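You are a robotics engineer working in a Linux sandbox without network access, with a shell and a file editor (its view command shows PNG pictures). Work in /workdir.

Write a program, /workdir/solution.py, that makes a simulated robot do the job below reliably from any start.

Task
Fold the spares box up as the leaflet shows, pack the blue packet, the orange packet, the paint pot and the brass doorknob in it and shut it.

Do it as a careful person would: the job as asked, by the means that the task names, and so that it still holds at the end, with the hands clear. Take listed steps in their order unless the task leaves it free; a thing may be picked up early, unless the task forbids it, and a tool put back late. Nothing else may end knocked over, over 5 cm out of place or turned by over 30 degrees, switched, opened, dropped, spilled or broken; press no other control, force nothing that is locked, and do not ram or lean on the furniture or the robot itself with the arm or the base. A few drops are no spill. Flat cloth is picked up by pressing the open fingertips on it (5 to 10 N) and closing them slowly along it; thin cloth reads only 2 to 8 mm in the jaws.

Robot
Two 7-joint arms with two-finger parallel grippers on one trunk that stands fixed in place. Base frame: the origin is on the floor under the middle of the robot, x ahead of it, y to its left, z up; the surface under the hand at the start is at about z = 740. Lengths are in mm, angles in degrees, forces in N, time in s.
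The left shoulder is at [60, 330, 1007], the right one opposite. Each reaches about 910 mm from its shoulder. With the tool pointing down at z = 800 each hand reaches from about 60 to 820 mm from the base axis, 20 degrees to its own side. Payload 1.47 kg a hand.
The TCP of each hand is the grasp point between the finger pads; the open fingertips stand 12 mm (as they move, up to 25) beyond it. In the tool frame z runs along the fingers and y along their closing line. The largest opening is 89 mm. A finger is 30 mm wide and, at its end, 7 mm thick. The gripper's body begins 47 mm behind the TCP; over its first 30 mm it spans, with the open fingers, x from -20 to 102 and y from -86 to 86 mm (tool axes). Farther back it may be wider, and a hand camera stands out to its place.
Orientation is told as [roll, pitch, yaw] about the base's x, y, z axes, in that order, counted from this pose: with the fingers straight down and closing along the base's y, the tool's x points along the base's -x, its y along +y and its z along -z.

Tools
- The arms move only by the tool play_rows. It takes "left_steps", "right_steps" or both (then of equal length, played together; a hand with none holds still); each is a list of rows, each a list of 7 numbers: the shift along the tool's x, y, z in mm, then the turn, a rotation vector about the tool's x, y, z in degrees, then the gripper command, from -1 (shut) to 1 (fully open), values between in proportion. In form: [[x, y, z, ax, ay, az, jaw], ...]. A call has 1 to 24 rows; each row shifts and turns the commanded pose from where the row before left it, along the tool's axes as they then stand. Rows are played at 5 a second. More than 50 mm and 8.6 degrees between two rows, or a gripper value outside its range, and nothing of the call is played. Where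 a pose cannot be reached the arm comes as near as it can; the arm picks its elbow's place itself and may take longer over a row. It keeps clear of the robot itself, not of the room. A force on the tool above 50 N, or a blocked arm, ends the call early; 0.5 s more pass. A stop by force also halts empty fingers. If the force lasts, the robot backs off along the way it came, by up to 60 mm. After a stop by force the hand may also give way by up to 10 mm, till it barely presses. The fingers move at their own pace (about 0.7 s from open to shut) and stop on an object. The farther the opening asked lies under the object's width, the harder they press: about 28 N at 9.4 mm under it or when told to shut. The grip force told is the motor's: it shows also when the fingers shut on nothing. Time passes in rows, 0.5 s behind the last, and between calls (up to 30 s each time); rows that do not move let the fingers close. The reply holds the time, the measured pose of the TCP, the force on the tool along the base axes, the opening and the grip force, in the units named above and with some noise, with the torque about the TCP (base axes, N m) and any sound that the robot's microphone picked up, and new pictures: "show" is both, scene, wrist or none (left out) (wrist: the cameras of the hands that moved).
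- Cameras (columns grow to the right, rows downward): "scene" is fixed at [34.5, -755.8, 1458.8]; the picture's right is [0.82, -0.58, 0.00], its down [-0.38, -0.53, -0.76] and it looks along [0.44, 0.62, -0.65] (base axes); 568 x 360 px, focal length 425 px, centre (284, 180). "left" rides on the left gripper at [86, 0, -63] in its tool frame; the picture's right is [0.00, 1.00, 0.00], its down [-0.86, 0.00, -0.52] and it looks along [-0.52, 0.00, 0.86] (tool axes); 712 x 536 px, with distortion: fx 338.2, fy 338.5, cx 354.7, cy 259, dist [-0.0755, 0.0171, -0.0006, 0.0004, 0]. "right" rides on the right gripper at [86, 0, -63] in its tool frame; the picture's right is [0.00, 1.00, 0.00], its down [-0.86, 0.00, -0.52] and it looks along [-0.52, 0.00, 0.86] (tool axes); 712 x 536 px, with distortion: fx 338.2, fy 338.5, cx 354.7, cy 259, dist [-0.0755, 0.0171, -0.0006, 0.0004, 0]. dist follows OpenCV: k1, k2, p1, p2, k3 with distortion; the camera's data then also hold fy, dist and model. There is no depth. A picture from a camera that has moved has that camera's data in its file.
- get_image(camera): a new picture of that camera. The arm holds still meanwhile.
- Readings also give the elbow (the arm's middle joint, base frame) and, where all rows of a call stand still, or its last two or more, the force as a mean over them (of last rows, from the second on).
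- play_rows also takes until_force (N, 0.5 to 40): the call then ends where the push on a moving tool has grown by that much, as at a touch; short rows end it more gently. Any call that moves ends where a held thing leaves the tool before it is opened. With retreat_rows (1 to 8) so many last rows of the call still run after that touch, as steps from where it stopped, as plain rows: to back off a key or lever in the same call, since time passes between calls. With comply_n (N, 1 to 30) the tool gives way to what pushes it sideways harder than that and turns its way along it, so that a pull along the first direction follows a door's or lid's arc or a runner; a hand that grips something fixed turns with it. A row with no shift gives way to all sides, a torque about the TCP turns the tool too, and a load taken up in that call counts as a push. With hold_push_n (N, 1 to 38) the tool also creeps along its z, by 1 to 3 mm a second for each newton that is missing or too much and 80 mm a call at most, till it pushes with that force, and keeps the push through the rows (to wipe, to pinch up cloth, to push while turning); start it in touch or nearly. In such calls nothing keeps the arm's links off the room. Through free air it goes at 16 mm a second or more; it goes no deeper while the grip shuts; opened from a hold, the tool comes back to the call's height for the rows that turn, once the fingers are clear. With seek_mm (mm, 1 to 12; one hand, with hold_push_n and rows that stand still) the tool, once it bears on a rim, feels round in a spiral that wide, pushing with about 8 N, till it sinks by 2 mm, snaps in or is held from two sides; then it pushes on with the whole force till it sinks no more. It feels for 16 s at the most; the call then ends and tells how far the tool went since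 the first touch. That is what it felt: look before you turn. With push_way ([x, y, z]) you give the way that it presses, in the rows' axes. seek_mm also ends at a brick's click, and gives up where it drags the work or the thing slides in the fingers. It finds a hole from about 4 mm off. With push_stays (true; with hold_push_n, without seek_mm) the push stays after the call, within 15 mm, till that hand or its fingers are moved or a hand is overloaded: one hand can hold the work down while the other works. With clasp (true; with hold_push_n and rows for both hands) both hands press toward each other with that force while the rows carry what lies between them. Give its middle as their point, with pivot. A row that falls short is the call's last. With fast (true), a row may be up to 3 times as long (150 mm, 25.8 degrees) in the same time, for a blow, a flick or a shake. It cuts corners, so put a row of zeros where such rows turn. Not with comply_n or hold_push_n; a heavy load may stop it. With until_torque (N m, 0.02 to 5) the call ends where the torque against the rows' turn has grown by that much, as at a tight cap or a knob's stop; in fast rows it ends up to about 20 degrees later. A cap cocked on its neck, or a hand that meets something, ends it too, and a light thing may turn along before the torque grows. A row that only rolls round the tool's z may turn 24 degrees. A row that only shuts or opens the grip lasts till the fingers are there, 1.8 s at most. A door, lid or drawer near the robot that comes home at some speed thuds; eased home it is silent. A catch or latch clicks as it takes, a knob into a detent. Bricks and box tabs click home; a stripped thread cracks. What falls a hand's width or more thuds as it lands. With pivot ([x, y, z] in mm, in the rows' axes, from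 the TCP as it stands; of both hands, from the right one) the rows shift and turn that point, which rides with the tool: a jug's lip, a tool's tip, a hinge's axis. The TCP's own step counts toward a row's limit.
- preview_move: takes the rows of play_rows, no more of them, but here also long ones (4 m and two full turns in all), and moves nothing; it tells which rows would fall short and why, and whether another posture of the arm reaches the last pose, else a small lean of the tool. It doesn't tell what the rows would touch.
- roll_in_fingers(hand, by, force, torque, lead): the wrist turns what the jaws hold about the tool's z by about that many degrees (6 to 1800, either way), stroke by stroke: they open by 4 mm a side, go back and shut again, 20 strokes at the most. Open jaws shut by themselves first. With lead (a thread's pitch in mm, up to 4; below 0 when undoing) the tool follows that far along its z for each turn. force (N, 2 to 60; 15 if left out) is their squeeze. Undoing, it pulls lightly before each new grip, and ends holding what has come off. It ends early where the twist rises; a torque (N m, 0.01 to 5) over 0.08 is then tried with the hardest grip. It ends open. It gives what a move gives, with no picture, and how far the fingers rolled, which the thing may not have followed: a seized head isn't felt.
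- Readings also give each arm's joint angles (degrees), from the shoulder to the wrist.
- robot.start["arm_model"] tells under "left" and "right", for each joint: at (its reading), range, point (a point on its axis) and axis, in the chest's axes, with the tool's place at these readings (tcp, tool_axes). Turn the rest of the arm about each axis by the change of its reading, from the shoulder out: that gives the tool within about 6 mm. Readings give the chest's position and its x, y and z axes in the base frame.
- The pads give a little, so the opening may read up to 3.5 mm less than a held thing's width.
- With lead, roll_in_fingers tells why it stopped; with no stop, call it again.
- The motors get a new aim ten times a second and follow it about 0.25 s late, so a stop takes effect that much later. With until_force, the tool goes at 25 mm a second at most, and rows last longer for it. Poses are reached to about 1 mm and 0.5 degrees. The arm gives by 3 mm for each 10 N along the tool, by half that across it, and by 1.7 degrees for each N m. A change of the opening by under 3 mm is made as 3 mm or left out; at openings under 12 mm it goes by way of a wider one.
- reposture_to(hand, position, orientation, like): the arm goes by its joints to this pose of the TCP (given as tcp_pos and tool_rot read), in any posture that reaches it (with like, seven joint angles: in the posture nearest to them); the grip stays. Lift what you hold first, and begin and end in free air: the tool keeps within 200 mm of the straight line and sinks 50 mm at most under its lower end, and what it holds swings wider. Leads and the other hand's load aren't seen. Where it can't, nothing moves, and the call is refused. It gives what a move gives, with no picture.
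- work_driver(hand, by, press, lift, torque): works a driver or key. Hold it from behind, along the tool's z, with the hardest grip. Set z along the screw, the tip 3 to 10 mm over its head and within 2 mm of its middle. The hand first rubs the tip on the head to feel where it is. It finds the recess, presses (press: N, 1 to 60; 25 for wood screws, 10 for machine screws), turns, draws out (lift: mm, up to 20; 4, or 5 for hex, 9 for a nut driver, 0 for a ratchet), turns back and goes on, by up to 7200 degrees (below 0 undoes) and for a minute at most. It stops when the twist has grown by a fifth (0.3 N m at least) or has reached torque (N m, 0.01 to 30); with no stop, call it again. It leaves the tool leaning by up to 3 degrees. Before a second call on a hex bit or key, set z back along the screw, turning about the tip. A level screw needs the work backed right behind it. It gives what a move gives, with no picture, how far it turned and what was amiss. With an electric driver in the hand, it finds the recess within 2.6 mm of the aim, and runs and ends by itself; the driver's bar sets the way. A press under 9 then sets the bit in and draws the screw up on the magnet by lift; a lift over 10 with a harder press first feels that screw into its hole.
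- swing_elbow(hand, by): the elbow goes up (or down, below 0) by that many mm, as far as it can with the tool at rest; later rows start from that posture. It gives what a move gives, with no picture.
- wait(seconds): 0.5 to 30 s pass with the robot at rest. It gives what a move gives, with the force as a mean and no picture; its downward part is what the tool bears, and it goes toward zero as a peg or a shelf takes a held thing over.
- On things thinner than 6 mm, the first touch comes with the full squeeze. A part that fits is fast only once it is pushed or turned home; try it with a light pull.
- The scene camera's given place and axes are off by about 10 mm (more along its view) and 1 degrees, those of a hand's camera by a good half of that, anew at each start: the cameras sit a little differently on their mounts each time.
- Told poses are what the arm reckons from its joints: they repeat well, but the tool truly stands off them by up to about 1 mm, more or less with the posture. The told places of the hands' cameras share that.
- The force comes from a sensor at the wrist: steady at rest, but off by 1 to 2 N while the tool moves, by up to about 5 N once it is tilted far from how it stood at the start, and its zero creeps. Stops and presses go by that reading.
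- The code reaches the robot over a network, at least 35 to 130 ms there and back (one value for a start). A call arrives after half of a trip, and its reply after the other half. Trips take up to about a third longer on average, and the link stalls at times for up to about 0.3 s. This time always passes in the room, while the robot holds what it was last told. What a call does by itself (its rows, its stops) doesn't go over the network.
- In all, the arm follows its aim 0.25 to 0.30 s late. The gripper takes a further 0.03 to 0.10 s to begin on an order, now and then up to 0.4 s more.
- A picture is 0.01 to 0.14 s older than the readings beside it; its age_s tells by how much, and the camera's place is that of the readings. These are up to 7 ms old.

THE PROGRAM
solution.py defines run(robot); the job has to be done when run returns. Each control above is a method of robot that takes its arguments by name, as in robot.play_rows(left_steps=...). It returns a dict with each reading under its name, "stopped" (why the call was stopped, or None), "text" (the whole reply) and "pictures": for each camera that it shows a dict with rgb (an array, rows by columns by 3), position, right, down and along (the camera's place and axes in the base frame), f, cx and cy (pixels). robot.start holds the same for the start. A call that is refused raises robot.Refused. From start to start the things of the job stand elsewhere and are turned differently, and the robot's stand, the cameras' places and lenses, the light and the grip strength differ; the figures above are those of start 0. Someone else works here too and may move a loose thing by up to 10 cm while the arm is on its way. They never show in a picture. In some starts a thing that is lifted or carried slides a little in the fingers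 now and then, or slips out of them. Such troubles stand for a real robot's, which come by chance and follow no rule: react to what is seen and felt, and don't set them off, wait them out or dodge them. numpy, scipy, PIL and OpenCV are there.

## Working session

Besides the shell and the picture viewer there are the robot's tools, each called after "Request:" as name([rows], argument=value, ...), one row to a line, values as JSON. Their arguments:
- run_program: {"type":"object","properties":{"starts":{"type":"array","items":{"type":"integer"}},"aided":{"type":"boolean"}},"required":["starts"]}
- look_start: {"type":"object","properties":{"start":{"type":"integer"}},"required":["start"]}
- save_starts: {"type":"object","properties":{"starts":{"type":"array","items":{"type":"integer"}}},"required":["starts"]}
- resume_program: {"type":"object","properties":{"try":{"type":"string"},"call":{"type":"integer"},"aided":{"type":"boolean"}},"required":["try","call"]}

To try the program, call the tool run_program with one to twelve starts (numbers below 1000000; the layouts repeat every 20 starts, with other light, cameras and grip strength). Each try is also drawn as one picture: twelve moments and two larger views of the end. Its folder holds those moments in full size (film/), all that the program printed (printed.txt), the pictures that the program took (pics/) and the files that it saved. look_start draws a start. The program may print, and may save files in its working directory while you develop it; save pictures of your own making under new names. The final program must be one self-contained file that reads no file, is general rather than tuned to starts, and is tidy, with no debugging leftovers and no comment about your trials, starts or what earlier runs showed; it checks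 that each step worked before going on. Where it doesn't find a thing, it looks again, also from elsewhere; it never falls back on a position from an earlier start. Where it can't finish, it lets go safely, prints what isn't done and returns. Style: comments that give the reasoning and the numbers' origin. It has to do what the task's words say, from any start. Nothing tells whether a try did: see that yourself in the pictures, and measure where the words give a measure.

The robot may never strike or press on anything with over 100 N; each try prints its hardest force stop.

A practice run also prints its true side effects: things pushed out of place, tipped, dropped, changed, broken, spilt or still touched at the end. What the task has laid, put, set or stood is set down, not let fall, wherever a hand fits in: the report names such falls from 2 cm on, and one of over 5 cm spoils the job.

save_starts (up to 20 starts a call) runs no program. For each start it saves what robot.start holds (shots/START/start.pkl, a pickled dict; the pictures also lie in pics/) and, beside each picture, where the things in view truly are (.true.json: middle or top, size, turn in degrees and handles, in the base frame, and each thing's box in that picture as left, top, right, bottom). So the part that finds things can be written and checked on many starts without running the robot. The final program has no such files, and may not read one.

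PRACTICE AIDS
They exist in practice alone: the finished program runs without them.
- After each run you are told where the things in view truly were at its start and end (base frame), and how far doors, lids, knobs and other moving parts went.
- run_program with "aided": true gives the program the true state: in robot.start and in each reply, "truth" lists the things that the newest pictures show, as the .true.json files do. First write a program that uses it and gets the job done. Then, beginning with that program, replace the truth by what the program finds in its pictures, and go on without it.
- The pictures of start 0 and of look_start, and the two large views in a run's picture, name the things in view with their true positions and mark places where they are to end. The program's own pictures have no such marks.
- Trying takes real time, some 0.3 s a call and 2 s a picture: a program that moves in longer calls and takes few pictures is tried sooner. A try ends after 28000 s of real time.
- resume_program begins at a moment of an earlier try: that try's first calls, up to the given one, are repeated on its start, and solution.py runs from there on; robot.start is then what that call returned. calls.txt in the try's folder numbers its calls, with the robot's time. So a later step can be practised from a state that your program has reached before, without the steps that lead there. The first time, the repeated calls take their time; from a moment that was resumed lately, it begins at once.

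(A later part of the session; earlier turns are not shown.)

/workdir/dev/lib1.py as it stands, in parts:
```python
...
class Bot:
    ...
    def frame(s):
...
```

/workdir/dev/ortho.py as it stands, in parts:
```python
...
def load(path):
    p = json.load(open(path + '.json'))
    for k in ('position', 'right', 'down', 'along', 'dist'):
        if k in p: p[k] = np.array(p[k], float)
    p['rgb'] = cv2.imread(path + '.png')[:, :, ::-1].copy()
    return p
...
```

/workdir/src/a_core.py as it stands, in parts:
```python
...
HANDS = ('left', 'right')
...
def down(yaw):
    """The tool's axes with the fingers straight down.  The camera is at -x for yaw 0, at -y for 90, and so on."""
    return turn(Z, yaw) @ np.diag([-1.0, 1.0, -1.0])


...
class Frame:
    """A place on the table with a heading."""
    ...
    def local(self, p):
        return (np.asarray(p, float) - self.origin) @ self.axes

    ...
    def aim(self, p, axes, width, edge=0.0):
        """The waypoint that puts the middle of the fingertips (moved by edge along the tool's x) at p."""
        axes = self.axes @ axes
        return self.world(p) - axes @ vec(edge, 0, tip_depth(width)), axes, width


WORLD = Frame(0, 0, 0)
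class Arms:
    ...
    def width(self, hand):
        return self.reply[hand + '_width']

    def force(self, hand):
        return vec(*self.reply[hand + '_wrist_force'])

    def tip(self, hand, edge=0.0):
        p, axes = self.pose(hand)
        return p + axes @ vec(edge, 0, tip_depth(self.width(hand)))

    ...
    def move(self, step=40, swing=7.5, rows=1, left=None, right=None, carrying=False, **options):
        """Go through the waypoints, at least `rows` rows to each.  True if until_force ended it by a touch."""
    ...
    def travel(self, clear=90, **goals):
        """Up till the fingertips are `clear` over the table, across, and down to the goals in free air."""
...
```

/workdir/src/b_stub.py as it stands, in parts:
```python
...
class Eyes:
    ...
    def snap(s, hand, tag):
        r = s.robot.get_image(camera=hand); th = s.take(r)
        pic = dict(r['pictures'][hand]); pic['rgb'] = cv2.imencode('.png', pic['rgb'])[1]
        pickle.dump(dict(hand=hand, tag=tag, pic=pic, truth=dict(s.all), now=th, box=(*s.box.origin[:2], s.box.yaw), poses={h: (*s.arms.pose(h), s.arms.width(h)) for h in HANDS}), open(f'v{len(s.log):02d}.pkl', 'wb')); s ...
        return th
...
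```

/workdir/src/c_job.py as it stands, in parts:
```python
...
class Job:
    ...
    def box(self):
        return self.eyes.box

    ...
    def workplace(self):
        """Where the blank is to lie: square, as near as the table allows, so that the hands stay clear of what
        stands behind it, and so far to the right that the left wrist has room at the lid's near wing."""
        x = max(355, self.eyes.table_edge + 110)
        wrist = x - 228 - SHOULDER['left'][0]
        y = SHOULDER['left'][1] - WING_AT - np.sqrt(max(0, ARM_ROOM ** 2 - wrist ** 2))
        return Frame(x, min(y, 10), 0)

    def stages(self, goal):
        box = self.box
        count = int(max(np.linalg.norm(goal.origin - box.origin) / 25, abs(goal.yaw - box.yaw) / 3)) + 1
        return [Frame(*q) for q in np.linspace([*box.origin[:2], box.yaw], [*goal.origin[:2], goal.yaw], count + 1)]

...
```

```bash
cd /workdir; awk '{print}' runs/039_start6/calls.txt | sed -n 40,62p | tr '\n' ';'; sed -n 10,22p runs/039_start3/calls.txt | tr '\n' ';'; ls runs/039_start3/*.pkl | wc -l; python3 - <<'E'
import pickle,glob,numpy as np
for f in sorted(glob.glob('runs/039_start3/v*.pkl'))[:14]:
    d=pickle.load(open(f,'rb')); print(f[-7:],d['hand'],d['tag'],np.round(d['box'],1), d['now'].get('spares box',{}).get('centre'))
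E
```

```text
40 65.0 s play_rows;41 66.7 s play_rows;42 68.1 s play_rows;43 69.1 s play_rows;44 72.0 s play_rows;45 72.0 s get_image;46 73.3 s play_rows;47 75.6 s play_rows;48 77.4 s play_rows;49 82.0 s play_rows;50 83.9 s play_rows;51 85.3 s play_rows;52 86.3 s play_rows;53 89.5 s play_rows;54 90.7 s play_rows;55 92.2 s play_rows;56 95.4 s play_rows;57 96.4 s play_rows;58 99.6 s play_rows;59 102.2 s play_rows;60 102.3 s get_image;61 104.7 s play_rows;62 106.5 s play_rows;10 14.6 s get_image;11 18.0 s play_rows;12 18.0 s get_image;13 18.1 s get_image;14 20.7 s play_rows;15 20.7 s get_image;16 23.7 s play_rows;17 27.5 s play_rows;18 28.7 s play_rows;19 30.1 s play_rows;20 33.5 s play_rows;21 34.6 s play_rows;22 37.8 s play_rows;32
v00.pkl left home [ 483.8 -136.3   27. ] [484.0, -136.0, 741.0]
v01.pkl right home [ 483.8 -136.3   27. ] [484.0, -136.0, 741.0]
v02.pkl left cal [ 483.8 -136.3   27. ] [484.0, -136.0, 741.0]
v03.pkl right cal [ 483.8 -136.3   27. ] [484.0, -136.0, 741.0]
v04.pkl left cal [ 483.8 -136.3   27. ] [484.0, -136.0, 741.0]
v05.pkl right cal [ 483.8 -136.3   27. ] [484.0, -136.0, 741.0]
v06.pkl left cal [ 483.8 -136.3   27. ] [484.0, -136.0, 741.0]
v07.pkl right cal [ 483.9 -136.3   27. ] [484.0, -136.0, 741.0]
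v08.pkl right things [ 483.9 -136.4   27. ] [484.0, -136.0, 741.0]
v09.pkl left None [472.7 -38.7   6.4] [473.0, -39.0, 742.0]
v10.pkl left None [473.  -38.3   6.3] [473.0, -38.0, 741.0]
v11.pkl left ('side', 1) [472.  -38.2   6.9] [472.0, -38.0, 741.0]
v12.pkl left None [472.  -38.2   6.9] [472.0, -38.0, 741.0]
v13.pkl left ('side', -1) [476.  -38.8   6.3] [476.0, -39.0, 741.0]
```

```bash
cd /workdir; cat > src/exp.sh <<'EOF'
#!/bin/bash
cat src/a_core.py ${B:-src/b_stub.py} src/c_job.py > solution.py; cat >> solution.py; python3 -m py_compile solution.py
EOF
chmod +x src/exp.sh; src/exp.sh <<'EOF'
def run(robot):
    np.set_printoptions(suppress=True, precision=1)
    j = Job(robot); j.eyes.box = Frame(483.8, -136.3, 27); j.eyes.table_edge = 365; goal = j.workplace(); a = j.arms; side = 1
    def cage(frame, slack, z):
        return {'left': frame.aim((side * (127 + slack), 157.3 + 0.45 * slack, z), down(90 - 65 * side), 0),
                'right': frame.aim((-side * (100.2 + 0.7 * slack), -155.2 - 0.7 * slack, z), down(180), 0)}
    def rep(t):
        j.eyes.snap('left', t); j.eyes.snap('right', t); b = j.box
        print(t, b.origin[:2], round(b.yaw, 1), *[(b.local(a.tip(h)), b.axes.T @ a.force(h), a.width(h)) for h in HANDS])
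    b0 = j.box; st = j.stages(goal)
    a.travel(60, **cage(b0, 11, 10)); a.move(4, **cage(b0, 11, 0.5)); rep('down')
    a.move(4, **cage(b0, 0, 0.5)); rep('in')
    for f in st[1:5]: a.move(**cage(f, 0, 0.5)); rep(f'{f.origin[:2]} {f.yaw:.1f}')
EOF
```

```text
(no output)
```

Request:
resume_program(try="039_start3", call=16, aided=true)

```text
start 3: the program ran to its end; ended at 34 s after 19 calls; force stops 0; side effects: spares box left front ear is still touched; picture: runs/040_start3/film.png
truly, at the start (base frame, mm): spares box middle [484.0, -136.0, 741.0], turned 27.0 degrees; blue packet middle [485.0, -519.0, 751.0], turned -165.0 degrees; spares box inside top [483.0, -135.0, 743.0], turned 27.0 degrees; orange packet middle [407.0, -416.0, 752.0], turned 46.0 degrees; paint pot middle [573.0, -592.0, 758.0], turned 27.0 degrees; brass doorknob middle [521.0, -420.0, 755.0], turned 72.0 degrees; spares box back wall middle [431.0, -33.0, 741.0], turned to -0.0 degrees (shut 90.0, open 0.0); spares box right back ear middle [530.0, 16.0, 741.0], turned to 0.0 degrees (shut 90.0, open 0.0); spares box lid middle [381.0, 65.0, 741.0], turned to -0.0 degrees (shut 90.0, open 0.0); spares box right side middle [582.0, -86.0, 741.0], turned to 0.0 degrees (shut 90.0, open 0.0); spares box left back ear middle [333.0, -84.0, 741.0], turned to 0.0 degrees (shut 90.0, open 0.0); spares box right lid wing middle [469.0, 114.0, 741.0], turned to 0.0 degrees (shut 90.0, open 0.0); spares box left side middle [385.0, -187.0, 741.0], turned to 0.0 degrees (shut 90.0, open 0.0); spares box left lid wing middle [290.0, 22.0, 741.0], turned to 0.0 degrees (shut 90.0, open 0.0); spares box left front ear middle [439.0, -291.0, 741.0], turned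 to -0.0 degrees (shut 90.0, open 0.0); spares box front wall middle [536.0, -240.0, 741.0], turned to -0.0 degrees (shut 90.0, open 0.0)
truly, at the end (base frame, mm): spares box middle [479.0, -103.0, 742.0], turned 22.0 degrees; orange packet middle [407.0, -416.0, 752.0], turned 46.0 degrees; paint pot middle [573.0, -592.0, 758.0], turned 27.0 degrees; spares box left front ear middle [421.0, -253.0, 741.0], turned to -0.0 degrees (shut 90.0, open 0.0); spares box right back ear middle [537.0, 46.0, 742.0], turned to 0.0 degrees (shut 90.0, open 0.0); spares box right lid wing middle [484.0, 148.0, 742.0], turned to 0.0 degrees (shut 90.0, open 0.0); spares box front wall middle [523.0, -210.0, 742.0], turned to 0.0 degrees (shut 90.0, open 0.0); spares box wall top middle [533.0, -235.0, 742.0], turned to 0.0 degrees (shut 90.0, open 0.0); spares box inner wall middle [543.0, -260.0, 742.0], turned to 0.0 degrees (shut 90.0, open 0.0); spares box left side middle [376.0, -145.0, 741.0], turned to -0.0 degrees (shut 90.0, open 0.0); spares box back wall middle [435.0, 4.0, 742.0], turned to -0.0 degrees (shut 90.0, open 0.0); spares box lid middle [392.0, 107.0, 742.0], turned to 0.0 degrees (shut 90.0, open 0.0); spares box right side middle [581.0, -61.0, 742.0], turned to 0.0 degrees (shut 90.0, open 0.0); spares box lid flap middle [352.0, 204.0, 741.0], turned to 0.0 degrees (shut 90.0, open 0.0); spares box leaflet middle [793.0, 81.0, 873.0], turned -90.0 degrees; spares box left back ear middle [333.0, -38.0, 742.0], turned to 0.0 degrees (shut 90.0, open 0.0)
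truly, parts that move: spares box back wall turns from 90 (shut) to 0 (open) degrees: -0 at the start, -0 to -0 on the way, -0 at the end; spares box right back ear turns from 90 (shut) to 0 (open) degrees: 0 at the start, 0 to 0 on the way, 0 at the end; spares box lid turns from 90 (shut) to 0 (open) degrees: -0 at the start, -0 to -0 on the way, 0 at the end; spares box right side turns from 90 (shut) to 0 (open) degrees: 0 at the start, 0 to 0 on the way, 0 at the end; spares box left back ear turns from 90 (shut) to 0 (open) degrees: 0 at the start, 0 to 0 on the way, 0 at the end; spares box right lid wing turns from 90 (shut) to 0 (open) degrees: 0 at the start, 0 to 0 on the way, 0 at the end; spares box left side turns from 90 (shut) to 0 (open) degrees: 0 at the start, 0 to 0 on the way, -0 at the end; spares box left lid wing turns from 90 (shut) to 0 (open) degrees: 0 at the start, 0 to 0 on the way, 0 at the end
down [ 483.9 -136.3] 27.0 (array([137.9, 162.1,   0.9]), array([-0.3,  0.1,  0.6]), 0.0) (array([-108.1, -162.5,    0.5]), array([-0.2, -0.4,  0.2]), 0.0)
in [ 483.8 -136.3] 27.1 (array([126.8, 157.2,   0.6]), array([-0.2,  0. ,  0.1]), 0.0) (array([-100.5, -154.7,    0.8]), array([ 0.1, -0.6,  0.2]), 0.0)
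[ 482.9 -121.7] 24.3 [ 482.4 -128.6] 26.2 (array([135.1, 158. ,   0.9]), array([-0.7,  0.2,  0.1]), 0.0) (array([-101.3, -146.9,    2.5]), array([-0. , -2.1,  3.2]), 0.0)
[ 482. -107.] 21.6 [ 480.6 -119.3] 25.0 (array([142.2, 159.6,   0.6]), array([-0.5,  0.1,  0.2]), 0.0) (array([-102.2, -139.4,    2.4]), array([-0.1, -2.5,  4. ]), 0.0)
[481.2 -92.4] 18.9 [ 479.3 -109.7] 23.5 (array([147.6, 161.7,   0.6]), array([-0.3,  0.1,  0.3]), 0.0) (array([-103. , -132.6,    2.6]), array([ 0.7, -2.2,  4.3]), 0.0)
[480.3 -77.8] 16.2 [ 478.7 -102.9] 22.5 (array([154.4, 165. ,   0.8]), array([-0.1,  0.2,  0.1]), 0.0) (array([-105. , -121.6,    2.5]), array([ 0.2, -2.4,  5.4]), 0.0)
```

```bash
cd /workdir; python3 - <<'E'
import cv2, numpy as np, pickle
def g(im): return (255*(im/255.)**0.45).astype('u1')
a=cv2.imread('runs/022_start4/pics/024_left.png')[100:200,130:270]
b=cv2.imread('runs/026_start4/pics/145_right.png')[180:320,110:260]
d=pickle.load(open('runs/040_start3/v03.pkl','rb')); c=cv2.imdecode(d['pic']['rgb'],1)[:,:,::-1]
e=pickle.load(open('runs/040_start3/v05.pkl','rb')); e=cv2.imdecode(e['pic']['rgb'],1)[:,:,::-1]
out=np.hstack([cv2.resize(g(x),(480,400),interpolation=cv2.INTER_CUBIC) for x in (a,b,c[270:400,280:436],e[270:400,280:436])])
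cv2.imwrite('a.png',out)
E
```

```text
(no output)
```

View /workdir/a.png

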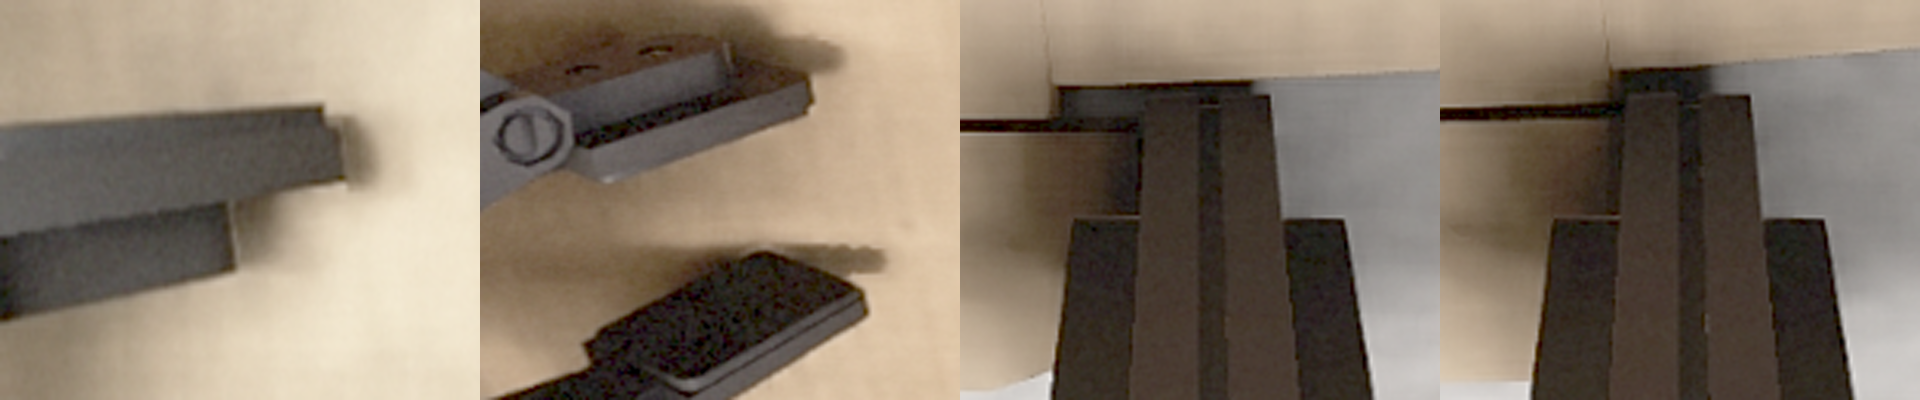

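```bash
cd /workdir; src/exp.sh <<'EOF'
def run(robot):
    np.set_printoptions(suppress=True, precision=1)
    j = Job(robot); j.eyes.box = Frame(483.8, -136.3, 27); a = j.arms
    a.travel(left=WORLD.aim((350, 380, 250), down(90), 40))
    for yaw, w, half, step, z in ((180, 0, 7, 3, 0.5), (180, 0, 7, 15, -1), (180, 0, 7, 15, 0.5), (270, 30, 15, 15, 0.5), (270, 30, 15, 25, 1.2), (270, 30, 15, 25, -1)):
        b = j.box
        P = lambda d, z: b.aim((0, -192 - half + d, z), down(yaw), w)
        a.travel(40, right=P(-6, 10)); a.move(4, right=P(-6, z)); z0 = b.local(a.tip('right'))[2]
        a.move(step, right=P(39, z)); j.eyes.snap('right', 0)
        print(yaw, step, z, round(z0, 1), b.local(j.box.origin)[:2], round(j.box.yaw - b.yaw, 1), j.box.local(a.tip('right')), b.axes.T @ a.force('right'))
EOF
```

```text
(no output)
```

Request:
resume_program(try="039_start3", call=16, aided=true)

```text
start 3: the program ran to its end; ended at 53 s after 25 calls; force stops 0; side effects: spares box inner is still touched; spares box left dust is still touched; picture: runs/041_start3/film.png
truly, at the start (base frame, mm): spares box middle [484.0, -136.0, 741.0], turned 27.0 degrees; blue packet middle [485.0, -519.0, 751.0], turned -165.0 degrees; spares box inside top [483.0, -135.0, 743.0], turned 27.0 degrees; orange packet middle [407.0, -416.0, 752.0], turned 46.0 degrees; paint pot middle [573.0, -592.0, 758.0], turned 27.0 degrees; brass doorknob middle [521.0, -420.0, 755.0], turned 72.0 degrees; spares box back wall middle [431.0, -33.0, 741.0], turned to -0.0 degrees (shut 90.0, open 0.0); spares box right back ear middle [530.0, 16.0, 741.0], turned to 0.0 degrees (shut 90.0, open 0.0); spares box lid middle [381.0, 65.0, 741.0], turned to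 -0.0 degrees (shut 90.0, open 0.0); spares box right side middle [582.0, -86.0, 741.0], turned to 0.0 degrees (shut 90.0, open 0.0); spares box left back ear middle [333.0, -84.0, 741.0], turned to 0.0 degrees (shut 90.0, open 0.0); spares box right lid wing middle [469.0, 114.0, 741.0], turned to 0.0 degrees (shut 90.0, open 0.0); spares box left side middle [385.0, -187.0, 741.0], turned to 0.0 degrees (shut 90.0, open 0.0); spares box left lid wing middle [290.0, 22.0, 741.0], turned to 0.0 degrees (shut 90.0, open 0.0); spares box left front ear middle [439.0, -291.0, 741.0], turned to -0.0 degrees (shut 90.0, open 0.0); spares box front wall middle [536.0, -240.0, 741.0], turned to -0.0 degrees (shut 90.0, open 0.0)
truly, at the end (base frame, mm): spares box inside top [391.0, 58.0, 743.0], turned 26.0 degrees; orange packet middle [407.0, -416.0, 752.0], turned 46.0 degrees; spares box inner wall middle [467.0, -96.0, 742.0], turned to -0.0 degrees (shut 90.0, open 0.0); spares box wall top middle [455.0, -72.0, 742.0], turned to -0.0 degrees (shut 90.0, open 0.0); spares box front wall middle [443.0, -47.0, 742.0], turned to 0.0 degrees (shut 90.0, open 0.0); spares box right front ear middle [542.0, 0.0, 742.0], turned to 0.0 degrees (shut 90.0, open 0.0); spares box left front ear middle [344.0, -98.0, 742.0], turned to 0.0 degrees (shut 90.0, open 0.0); spares box right lid wing middle [380.0, 307.0, 742.0], turned to 0.0 degrees (shut 90.0, open 0.0); spares box lid flap middle [244.0, 354.0, 742.0], turned to 0.0 degrees (shut 90.0, open 0.0); spares box lid middle [291.0, 259.0, 742.0], turned to -0.0 degrees (shut 90.0, open 0.0); spares box back wall middle [340.0, 160.0, 742.0], turned to 0.0 degrees (shut 90.0, open 0.0); spares box right back ear middle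 [439.0, 209.0, 742.0], turned to 0.0 degrees (shut 90.0, open 0.0); spares box left back ear middle [241.0, 111.0, 741.0], turned to -0.0 degrees (shut 90.0, open 0.0); spares box left lid wing middle [199.0, 217.0, 742.0], turned to 0.0 degrees (shut 90.0, open 0.0); spares box leaflet middle [793.0, 81.0, 873.0], turned -90.0 degrees
truly, parts that move: spares box back wall turns from 90 (shut) to 0 (open) degrees: -0 at the start, -0 to -0 on the way, 0 at the end; spares box right back ear turns from 90 (shut) to 0 (open) degrees: 0 at the start, 0 to 0 on the way, 0 at the end; spares box lid turns from 90 (shut) to 0 (open) degrees: -0 at the start, -0 to -0 on the way, -0 at the end; spares box right side turns from 90 (shut) to 0 (open) degrees: 0 at the start, 0 to 0 on the way, 0 at the end; spares box left back ear turns from 90 (shut) to 0 (open) degrees: 0 at the start, 0 to 0 on the way, -0 at the end; spares box right lid wing turns from 90 (shut) to 0 (open) degrees: 0 at the start, 0 to 0 on the way, 0 at the end; spares box left side turns from 90 (shut) to 0 (open) degrees: 0 at the start, 0 to 0 on the way, 0 at the end; spares box left lid wing turns from 90 (shut) to 0 (open) degrees: 0 at the start, 0 to 0 on the way, 0 at the end
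180 3 0.5 0.4 [ 0.7 31.4] -0.1 [  -0.8 -192.2    2.4] [-1.4 -2.5  5.3]
180 15 -1 -0.4 [ 1. 39.] -0.1 [  -0.3 -198.8   -0.3] [-0.5 -0.3  0.8]
180 15 0.5 -0.3 [ 1.3 27. ] -0.0 [  -0.1 -187.7    2.5] [-0.4 -2.8  5.3]
270 15 0.5 0.3 [ 0.6 38.1] -0.1 [  -0.7 -206.6    1. ] [-0.2 -0.4  0. ]
270 25 1.2 1.6 [-0.2 39. ] -0.0 [  -0.3 -207.1    1.2] [-0.1 -0.6 -0.1]
270 25 -1 -0.0 [ 0.8 39.1] -0.2 [  -0.2 -206.8   -0.2] [ 0.1 -1.7  2.6]
```

```bash
cd /workdir; ls; ls src dev runs; cat src/a_core.py
```

```text
__pycache__
a.png
b.png
dev
m0.png
m1.png
pics
runs
shots
solution.py
src
start0
dev:
exp.sh
lay.py
lib0.py
lib1.py
mont.py
ortho.py
prim1.py
prim2.py
prim3.py
prim4.py
prim5.py
prim6.py

runs:
002_start0
003_start4
004_start4
005_start4
006_start4
007_start4
008_start4
009_start4
010_start4
011_start4
012_start4
013_start4
014_start4
015_start4
016_start4
017_start4
018_start4
019_start4
020_start18
020_start24
020_start4
021_start4
022_start4
023_start4
024_start4
025_start4
026_start4
027_start12
027_start13
028_start4
029_start4
030_start4
031_start4
032_start4
033_start4
034_start4
035_start4
036_start4
037_start12
038_start12
038_start13
039_start10
039_start3
039_start6
040_start3
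041_start3

src:
a_core.py
b_stub.py
c_job.py
d_run_dbg.py
exp.sh
"""Fold the spares box, pack the four things in it and shut it.

Lengths are in mm, angles in degrees, forces in N.  The box's own frame has its origin on the table under the
middle of the base, y toward the lid and x toward the side that is farther from the robot.
"""
import re

import cv2
import numpy as np
from scipy.optimize import least_squares
from scipy.spatial.transform import Rotation

X, Y, Z = np.eye(3)
HANDS = ('left', 'right')
SHOULDER = {'left': np.array([60.0, 330.0]), 'right': np.array([60.0, -330.0])}
TABLE = 740.0
# A wrist nearer than about 180 mm to its own shoulder's axis meets the upper arm.
ARM_ROOM = 200.0
# A finger is 30 mm wide and 7 mm thick at its end.
HALF_FINGER, FINGER_THICK = 15.0, 7.0
FULL_OPEN = 89.0


class Trouble(Exception):
    """A step went wrong in a way that another go may mend."""


class GiveUp(Exception):
    """A step could not be done."""


def vec(*a):
    return np.array(a, float)


def unit(deg):
    return vec(np.cos(np.radians(deg)), np.sin(np.radians(deg)))


def turn(axis, deg):
    return Rotation.from_rotvec(np.radians(deg) * np.asarray(axis, float)).as_matrix()


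def down(yaw):
    """The tool's axes with the fingers straight down.  The camera is at -x for yaw 0, at -y for 90, and so on."""
    return turn(Z, yaw) @ np.diag([-1.0, 1.0, -1.0])


def tip_depth(width):
    """How far the fingertips stand beyond the TCP: they swing on 55 mm links, from 12 mm (open) to 25 mm."""
    return np.sqrt(55.0 ** 2 - (width / 2 - 9.0) ** 2) - 29.9


class Frame:
    """A place on the table with a heading."""

    def __init__(self, x, y, yaw):
        self.origin, self.yaw, self.axes = vec(x, y, TABLE), yaw, turn(Z, yaw)

    def world(self, p):
        return self.origin + np.asarray(p, float) @ self.axes.T

    def local(self, p):
        return (np.asarray(p, float) - self.origin) @ self.axes

    def child(self, x, y, yaw):
        return Frame(*self.world((x, y, 0))[:2], self.yaw + yaw)

    def aim(self, p, axes, width, edge=0.0):
        """The waypoint that puts the middle of the fingertips (moved by edge along the tool's x) at p."""
        axes = self.axes @ axes
        return self.world(p) - axes @ vec(edge, 0, tip_depth(width)), axes, width


WORLD = Frame(0, 0, 0)


class Arms:
    """Turns waypoints (TCP, tool axes, opening) into rows and keeps track of what was commanded."""

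    def __init__(self, robot):
        self.robot, self.reply = robot, robot.start
        self.command = {}
        self.opening = {h: self.width(h) for h in HANDS}
        self.holding = {}
        self.sync(*HANDS)

    def pose(self, hand):
        axes = Rotation.from_euler('xyz', self.reply[hand + '_tool_rot'], degrees=True).as_matrix() @ down(0)
        return vec(*self.reply[hand + '_tcp_pos']), axes

    def width(self, hand):
        return self.reply[hand + '_width']

    def force(self, hand):
        return vec(*self.reply[hand + '_wrist_force'])

    def tip(self, hand, edge=0.0):
        p, axes = self.pose(hand)
        return p + axes @ vec(edge, 0, tip_depth(self.width(hand)))

    def sync(self, *hands):
        for hand in hands:
            self.command[hand] = self.pose(hand)

    def shifted(self, hand, by=(0, 0, 0), width=None):
        p, axes = self.command[hand]
        return p + by, axes, self.opening[hand] if width is None else width

    @staticmethod
    def unpack(hand, p, axes):
        """Place, lean and yaw.  The last joint allows one turn, which begins at the bearing from the shoulder."""
        normal = np.cross(-Z, axes[:, 2])
        lean = normal * np.arctan2(np.linalg.norm(normal), -axes[2, 2]) / max(np.linalg.norm(normal), 1e-9)
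        upright = Rotation.from_rotvec(-lean).as_matrix() @ axes
        yaw = np.degrees(np.arctan2(-upright[0, 1], upright[1, 1]))
        dx, dy = p[:2] - SHOULDER[hand]
        bearing = np.degrees(np.arctan2(dy, dx)) - 10
        return np.r_[p, np.degrees(lean), bearing + (yaw - bearing) % 360]

    def plan(self, paths, step, swing, rows):
        """The rows of each hand, and for each row the number of the waypoint that it leads to."""
        plan, leads_to = {h: [] for h in paths}, []
        for k in range(max(map(len, paths.values()))):
            legs, count = {}, rows
            for hand, path in paths.items():
                p, axes, self.opening[hand] = path[min(k, len(path) - 1)]
                a = self.unpack(hand, *self.command[hand])
                d = self.unpack(hand, p, axes) - a
                legs[hand] = a, d
                count = max(count, np.linalg.norm(d[:3]) / step, np.linalg.norm(d[3:]) / swing)
            count = int(np.ceil(count - 1e-6))
            leads_to += [k] * count
            for hand, (a, d) in legs.items():
                jaw = float(np.clip(2 * self.opening[hand] / FULL_OPEN - 1, -1, 1))
                for i in range(1, count + 1):
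                    q = a + d * i / count
                    (p0, axes0), axes = self.command[hand], turn(q[3:6], 1) @ down(q[6])
                    twist = Rotation.from_matrix(axes0.T @ axes).as_rotvec(degrees=True)
                    plan[hand].append([*map(float, axes0.T @ (q[:3] - p0)), *map(float, twist), jaw])
                    self.command[hand] = q[:3], axes
        return plan, leads_to

    def move(self, step=40, swing=7.5, rows=1, left=None, right=None, carrying=False, **options):
        """Go through the waypoints, at least `rows` rows to each.  True if until_force ended it by a touch."""
        paths = {h: p if isinstance(p, list) else [p] for h, p in zip(HANDS, (left, right)) if p is not None}
        for _ in range(6):
            plan, leads_to = self.plan(paths, step, swing, rows)
            for first in range(0, len(leads_to), 24):
                steps = {h + '_steps': r[first:first + 24] for h, r in plan.items()}
                self.reply = self.robot.play_rows(**steps, **options)
                stop, text = self.reply['stopped'] or '', self.reply['text']
                if stop or 'out of reach' in text:
                    break
            else:
                return False
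            self.sync(*paths)
            if 'as was asked' in stop:
                return True
            if 'held thing' not in stop or carrying:
                raise Trouble(stop or re.search(r'.*out of reach.*', text).group())
            # Card that springs out from between the fingers also counts as a lost load: just go on.
            k = leads_to[first + int(re.search(r'row (\d+)', stop).group(1)) - 1]
            paths = {h: p[min(k, len(p) - 1):] for h, p in paths.items()}
        raise Trouble('the move keeps being stopped')

    def pause(self, hand, seconds, width=None):
        self.move(rows=round(5 * seconds), **{hand: self.shifted(hand, width=width)})

    def travel(self, clear=90, **goals):
        """Up till the fingertips are `clear` over the table, across, and down to the goals in free air."""
        paths = {}
        for hand, (p, axes, width) in goals.items():
            self.holding.pop(hand, None)
            rise = max(0, TABLE + clear - self.tip(hand)[2])
            over = max(0, TABLE + clear - (p + axes[:, 2] * tip_depth(width))[2])
            paths[hand] = [self.shifted(hand, rise * Z), (p + over * Z, axes, width), (p, axes, width)]
            if not over:
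                paths[hand].pop()
        self.move(48, **paths)
        # In free air the tool is where it is told to be, so this takes out what earlier contacts left over.
        self.sync(*goals)

    def hold(self, hand, goal, push=25, against=(0, 0, 0)):
        """Press the work down on the table with one hand, and keep pressing."""
        p, axes, width = goal
        self.travel(**{hand: (p + 4 * Z, axes, width)})
        self.holding[hand] = push, self.force(hand)
        self.press(hand, vec(0, 0, 0), 6)
        self.brace(hand, against)

    def brace(self, hand, against):
        """Load the holding hand sideways against a coming push, so that its give doesn't let the card slide.

        Pressing with a leaning tool leaves a sideways force too.  Arm and fingers give 1 mm for each 1.8 N."""
        lacking = self.force(hand) - self.holding[hand][1] - against
        self.press(hand, lacking * (1, 1, 0) / 1.8, 3)

    def press(self, hand, by, rows):
        way = [float(v) for v in self.command[hand][1].T @ -Z]
        self.move(rows=rows, hold_push_n=self.holding[hand][0], push_way=way, push_stays=True,
                  **{hand: self.shifted(hand, by)})
        self.sync(hand)

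    def reposture(self):
        """Both arms elbow up over their own halves of the table, whichever way their wrists were wound."""
        for hand, side in zip(HANDS, (1, -1)):
            self.reply = self.robot.reposture_to(hand=hand, position=[430, 250 * side, 1050], orientation=[0, 0, 180],
                                                 like=[12, -20, 0, 120, 0, 78, 12])
            self.sync(hand)
```

```bash
cd /workdir; cat src/b_stub.py src/d_run_dbg.py src/exp.sh
```

```text
CARD, HALF = 3.0, 1.5
BASE_X, BASE_Y, WALL, RIM, EAR_Y, WING_X, FLAP_Y, FLAP, WING_AT = 86.5, 91.6, 48.1, 49.6, 88.2, 82.2, 313.0, 40.5, 232
THINGS = {'orange packet': (70, 42, 24), 'blue packet': (58, 40, 22), 'paint pot': (37, 37, 36), 'brass doorknob': (34, 34, 30)}
PLACES = {'orange packet': (35, 35), 'blue packet': (-35, 35), 'paint pot': (35, -35), 'brass doorknob': (-35, -35)}
import pickle
EDGES = {(424,-71):280,(384,-38):220,(411,221):195,(484,-136):365,(361,74):240,(340,207):195,(412,110):180,(349,213):210,(374,136):185,(382,44):225,(329,220):195,(411,55):230,(400,136):240,(386,21):225,(389,170):190,(398,208):185,(448,-17):280,(375,12):230,(349,135):195,(401,130):205}
class Eyes:
    def __init__(s, robot, arms):
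        s.robot, s.arms, s.things, s.log, s.all = robot, arms, {}, [], {}
        s.take(robot.start)
    def take(s, r):
        th = {t['name'].replace('spares box ', ''): t for t in r.get('truth', [])}; s.all.update(th)
        for n in THINGS:
            if n in th: s.things[n] = Frame(*th[n]['centre'][:2], th[n]['yaw'])
        est = []
        for n, loc in (('right front ear', (111.25, -88.2)), ('left front ear', (-111.25, -88.2)), ('right back ear', (111.25, 88.2)), ('left back ear', (-111.25, 88.2)), ('front wall', (0, -91.6)), ('back wall', (0, 91.6)), ('left side', (-86.5, 0)), ('right side', (86.5, 0)), ('lid', (0, 139.7)), ('lid flap', (0, 313)), ('right lid wing', (82.2, 226.6)), ('left lid wing', (-82.2, 226.6))):
            if n in th and abs(th[n]['pivot'][2] - 741.5) < 1.1: est.append((loc, th[n]['pivot'][:2]))
        if 'spares box' in th: est.append(((0, 0), th['spares box']['centre'][:2]))
        if len(est) > 2:
            A = np.array([e[0] for e in est], float); B = np.array([e[1] for e in est], float)
            a = A - A.mean(0); b = B - B.mean(0)
            yaw = np.degrees(np.arctan2((a[:, 0] * b[:, 1] - a[:, 1] * b[:, 0]).sum(), (a * b).sum()))
            s.box = Frame(*(B.mean(0) - turn(Z, yaw)[:2, :2] @ A.mean(0)), yaw)
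        return th
    def snap(s, hand, tag):
        r = s.robot.get_image(camera=hand); th = s.take(r)
        pic = dict(r['pictures'][hand]); pic['rgb'] = cv2.imencode('.png', pic['rgb'])[1]
        pickle.dump(dict(hand=hand, tag=tag, pic=pic, truth=dict(s.all), now=th, box=(*s.box.origin[:2], s.box.yaw), poses={h: (*s.arms.pose(h), s.arms.width(h)) for h in HANDS}), open(f'v{len(s.log):02d}.pkl', 'wb')); s.log.append(tag)
        return th
    def survey(s):
        for h in HANDS: s.snap(h, 'home')
        s.table_edge = EDGES[min(EDGES, key=lambda k: np.linalg.norm(s.box.origin[:2] - k))]
        for yaw, z in ((270, 260), (180, 150), (90, 200)):
            s.arms.travel(left=s.box.aim((0, 230, z), down(yaw), 89), right=s.box.aim((0, -110, z), down(yaw), 89))
            for h in HANDS: s.snap(h, 'cal')
        s.arms.travel(right=WORLD.aim((s.table_edge + 230, -430, 280), down(180), 89)); s.snap('right', 'things')
    def is_bare(s, p): return True
    def spot(s, name): s.snap('right', name)
    def watch(s, hand, panel=None):
        th = s.snap(hand, panel)
        if panel:
            lr = {1: 'right', -1: 'left'}
            n = {'side': lambda: [lr[panel[1]] + ' side'], 'ear': lambda: [lr[panel[1]] + (' back ear' if panel[2] > 0 else ' front ear')], 'front': lambda: ['front wall', 'wall top', 'inner wall', 'left side', 'right side'], 'wing': lambda: [lr[panel[1]] + ' lid wing'], 'flap': lambda: ['lid flap'], 'lid': lambda: ['back wall', 'lid', 'lid flap']}[panel[0]]()
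            print(panel[0], *[th.get(k, {}).get('now') for k in n], '(%.0f %.0f %.1f)' % (*s.box.origin[:2], s.box.yaw), end='; ')
def run(robot):
    import traceback
    job = Job(robot)
    try: job.work()
    except (Trouble, GiveUp) as e:
        print('\nFAILED', str(e)[:250], [f'{f.name}:{f.lineno}' for f in traceback.extract_tb(e.__traceback__)][1:], job.arms.pose('left')[0], job.arms.pose('right')[0])
#!/bin/bash
cat src/a_core.py ${B:-src/b_stub.py} src/c_job.py > solution.py; cat >> solution.py; python3 -m py_compile solution.py
```

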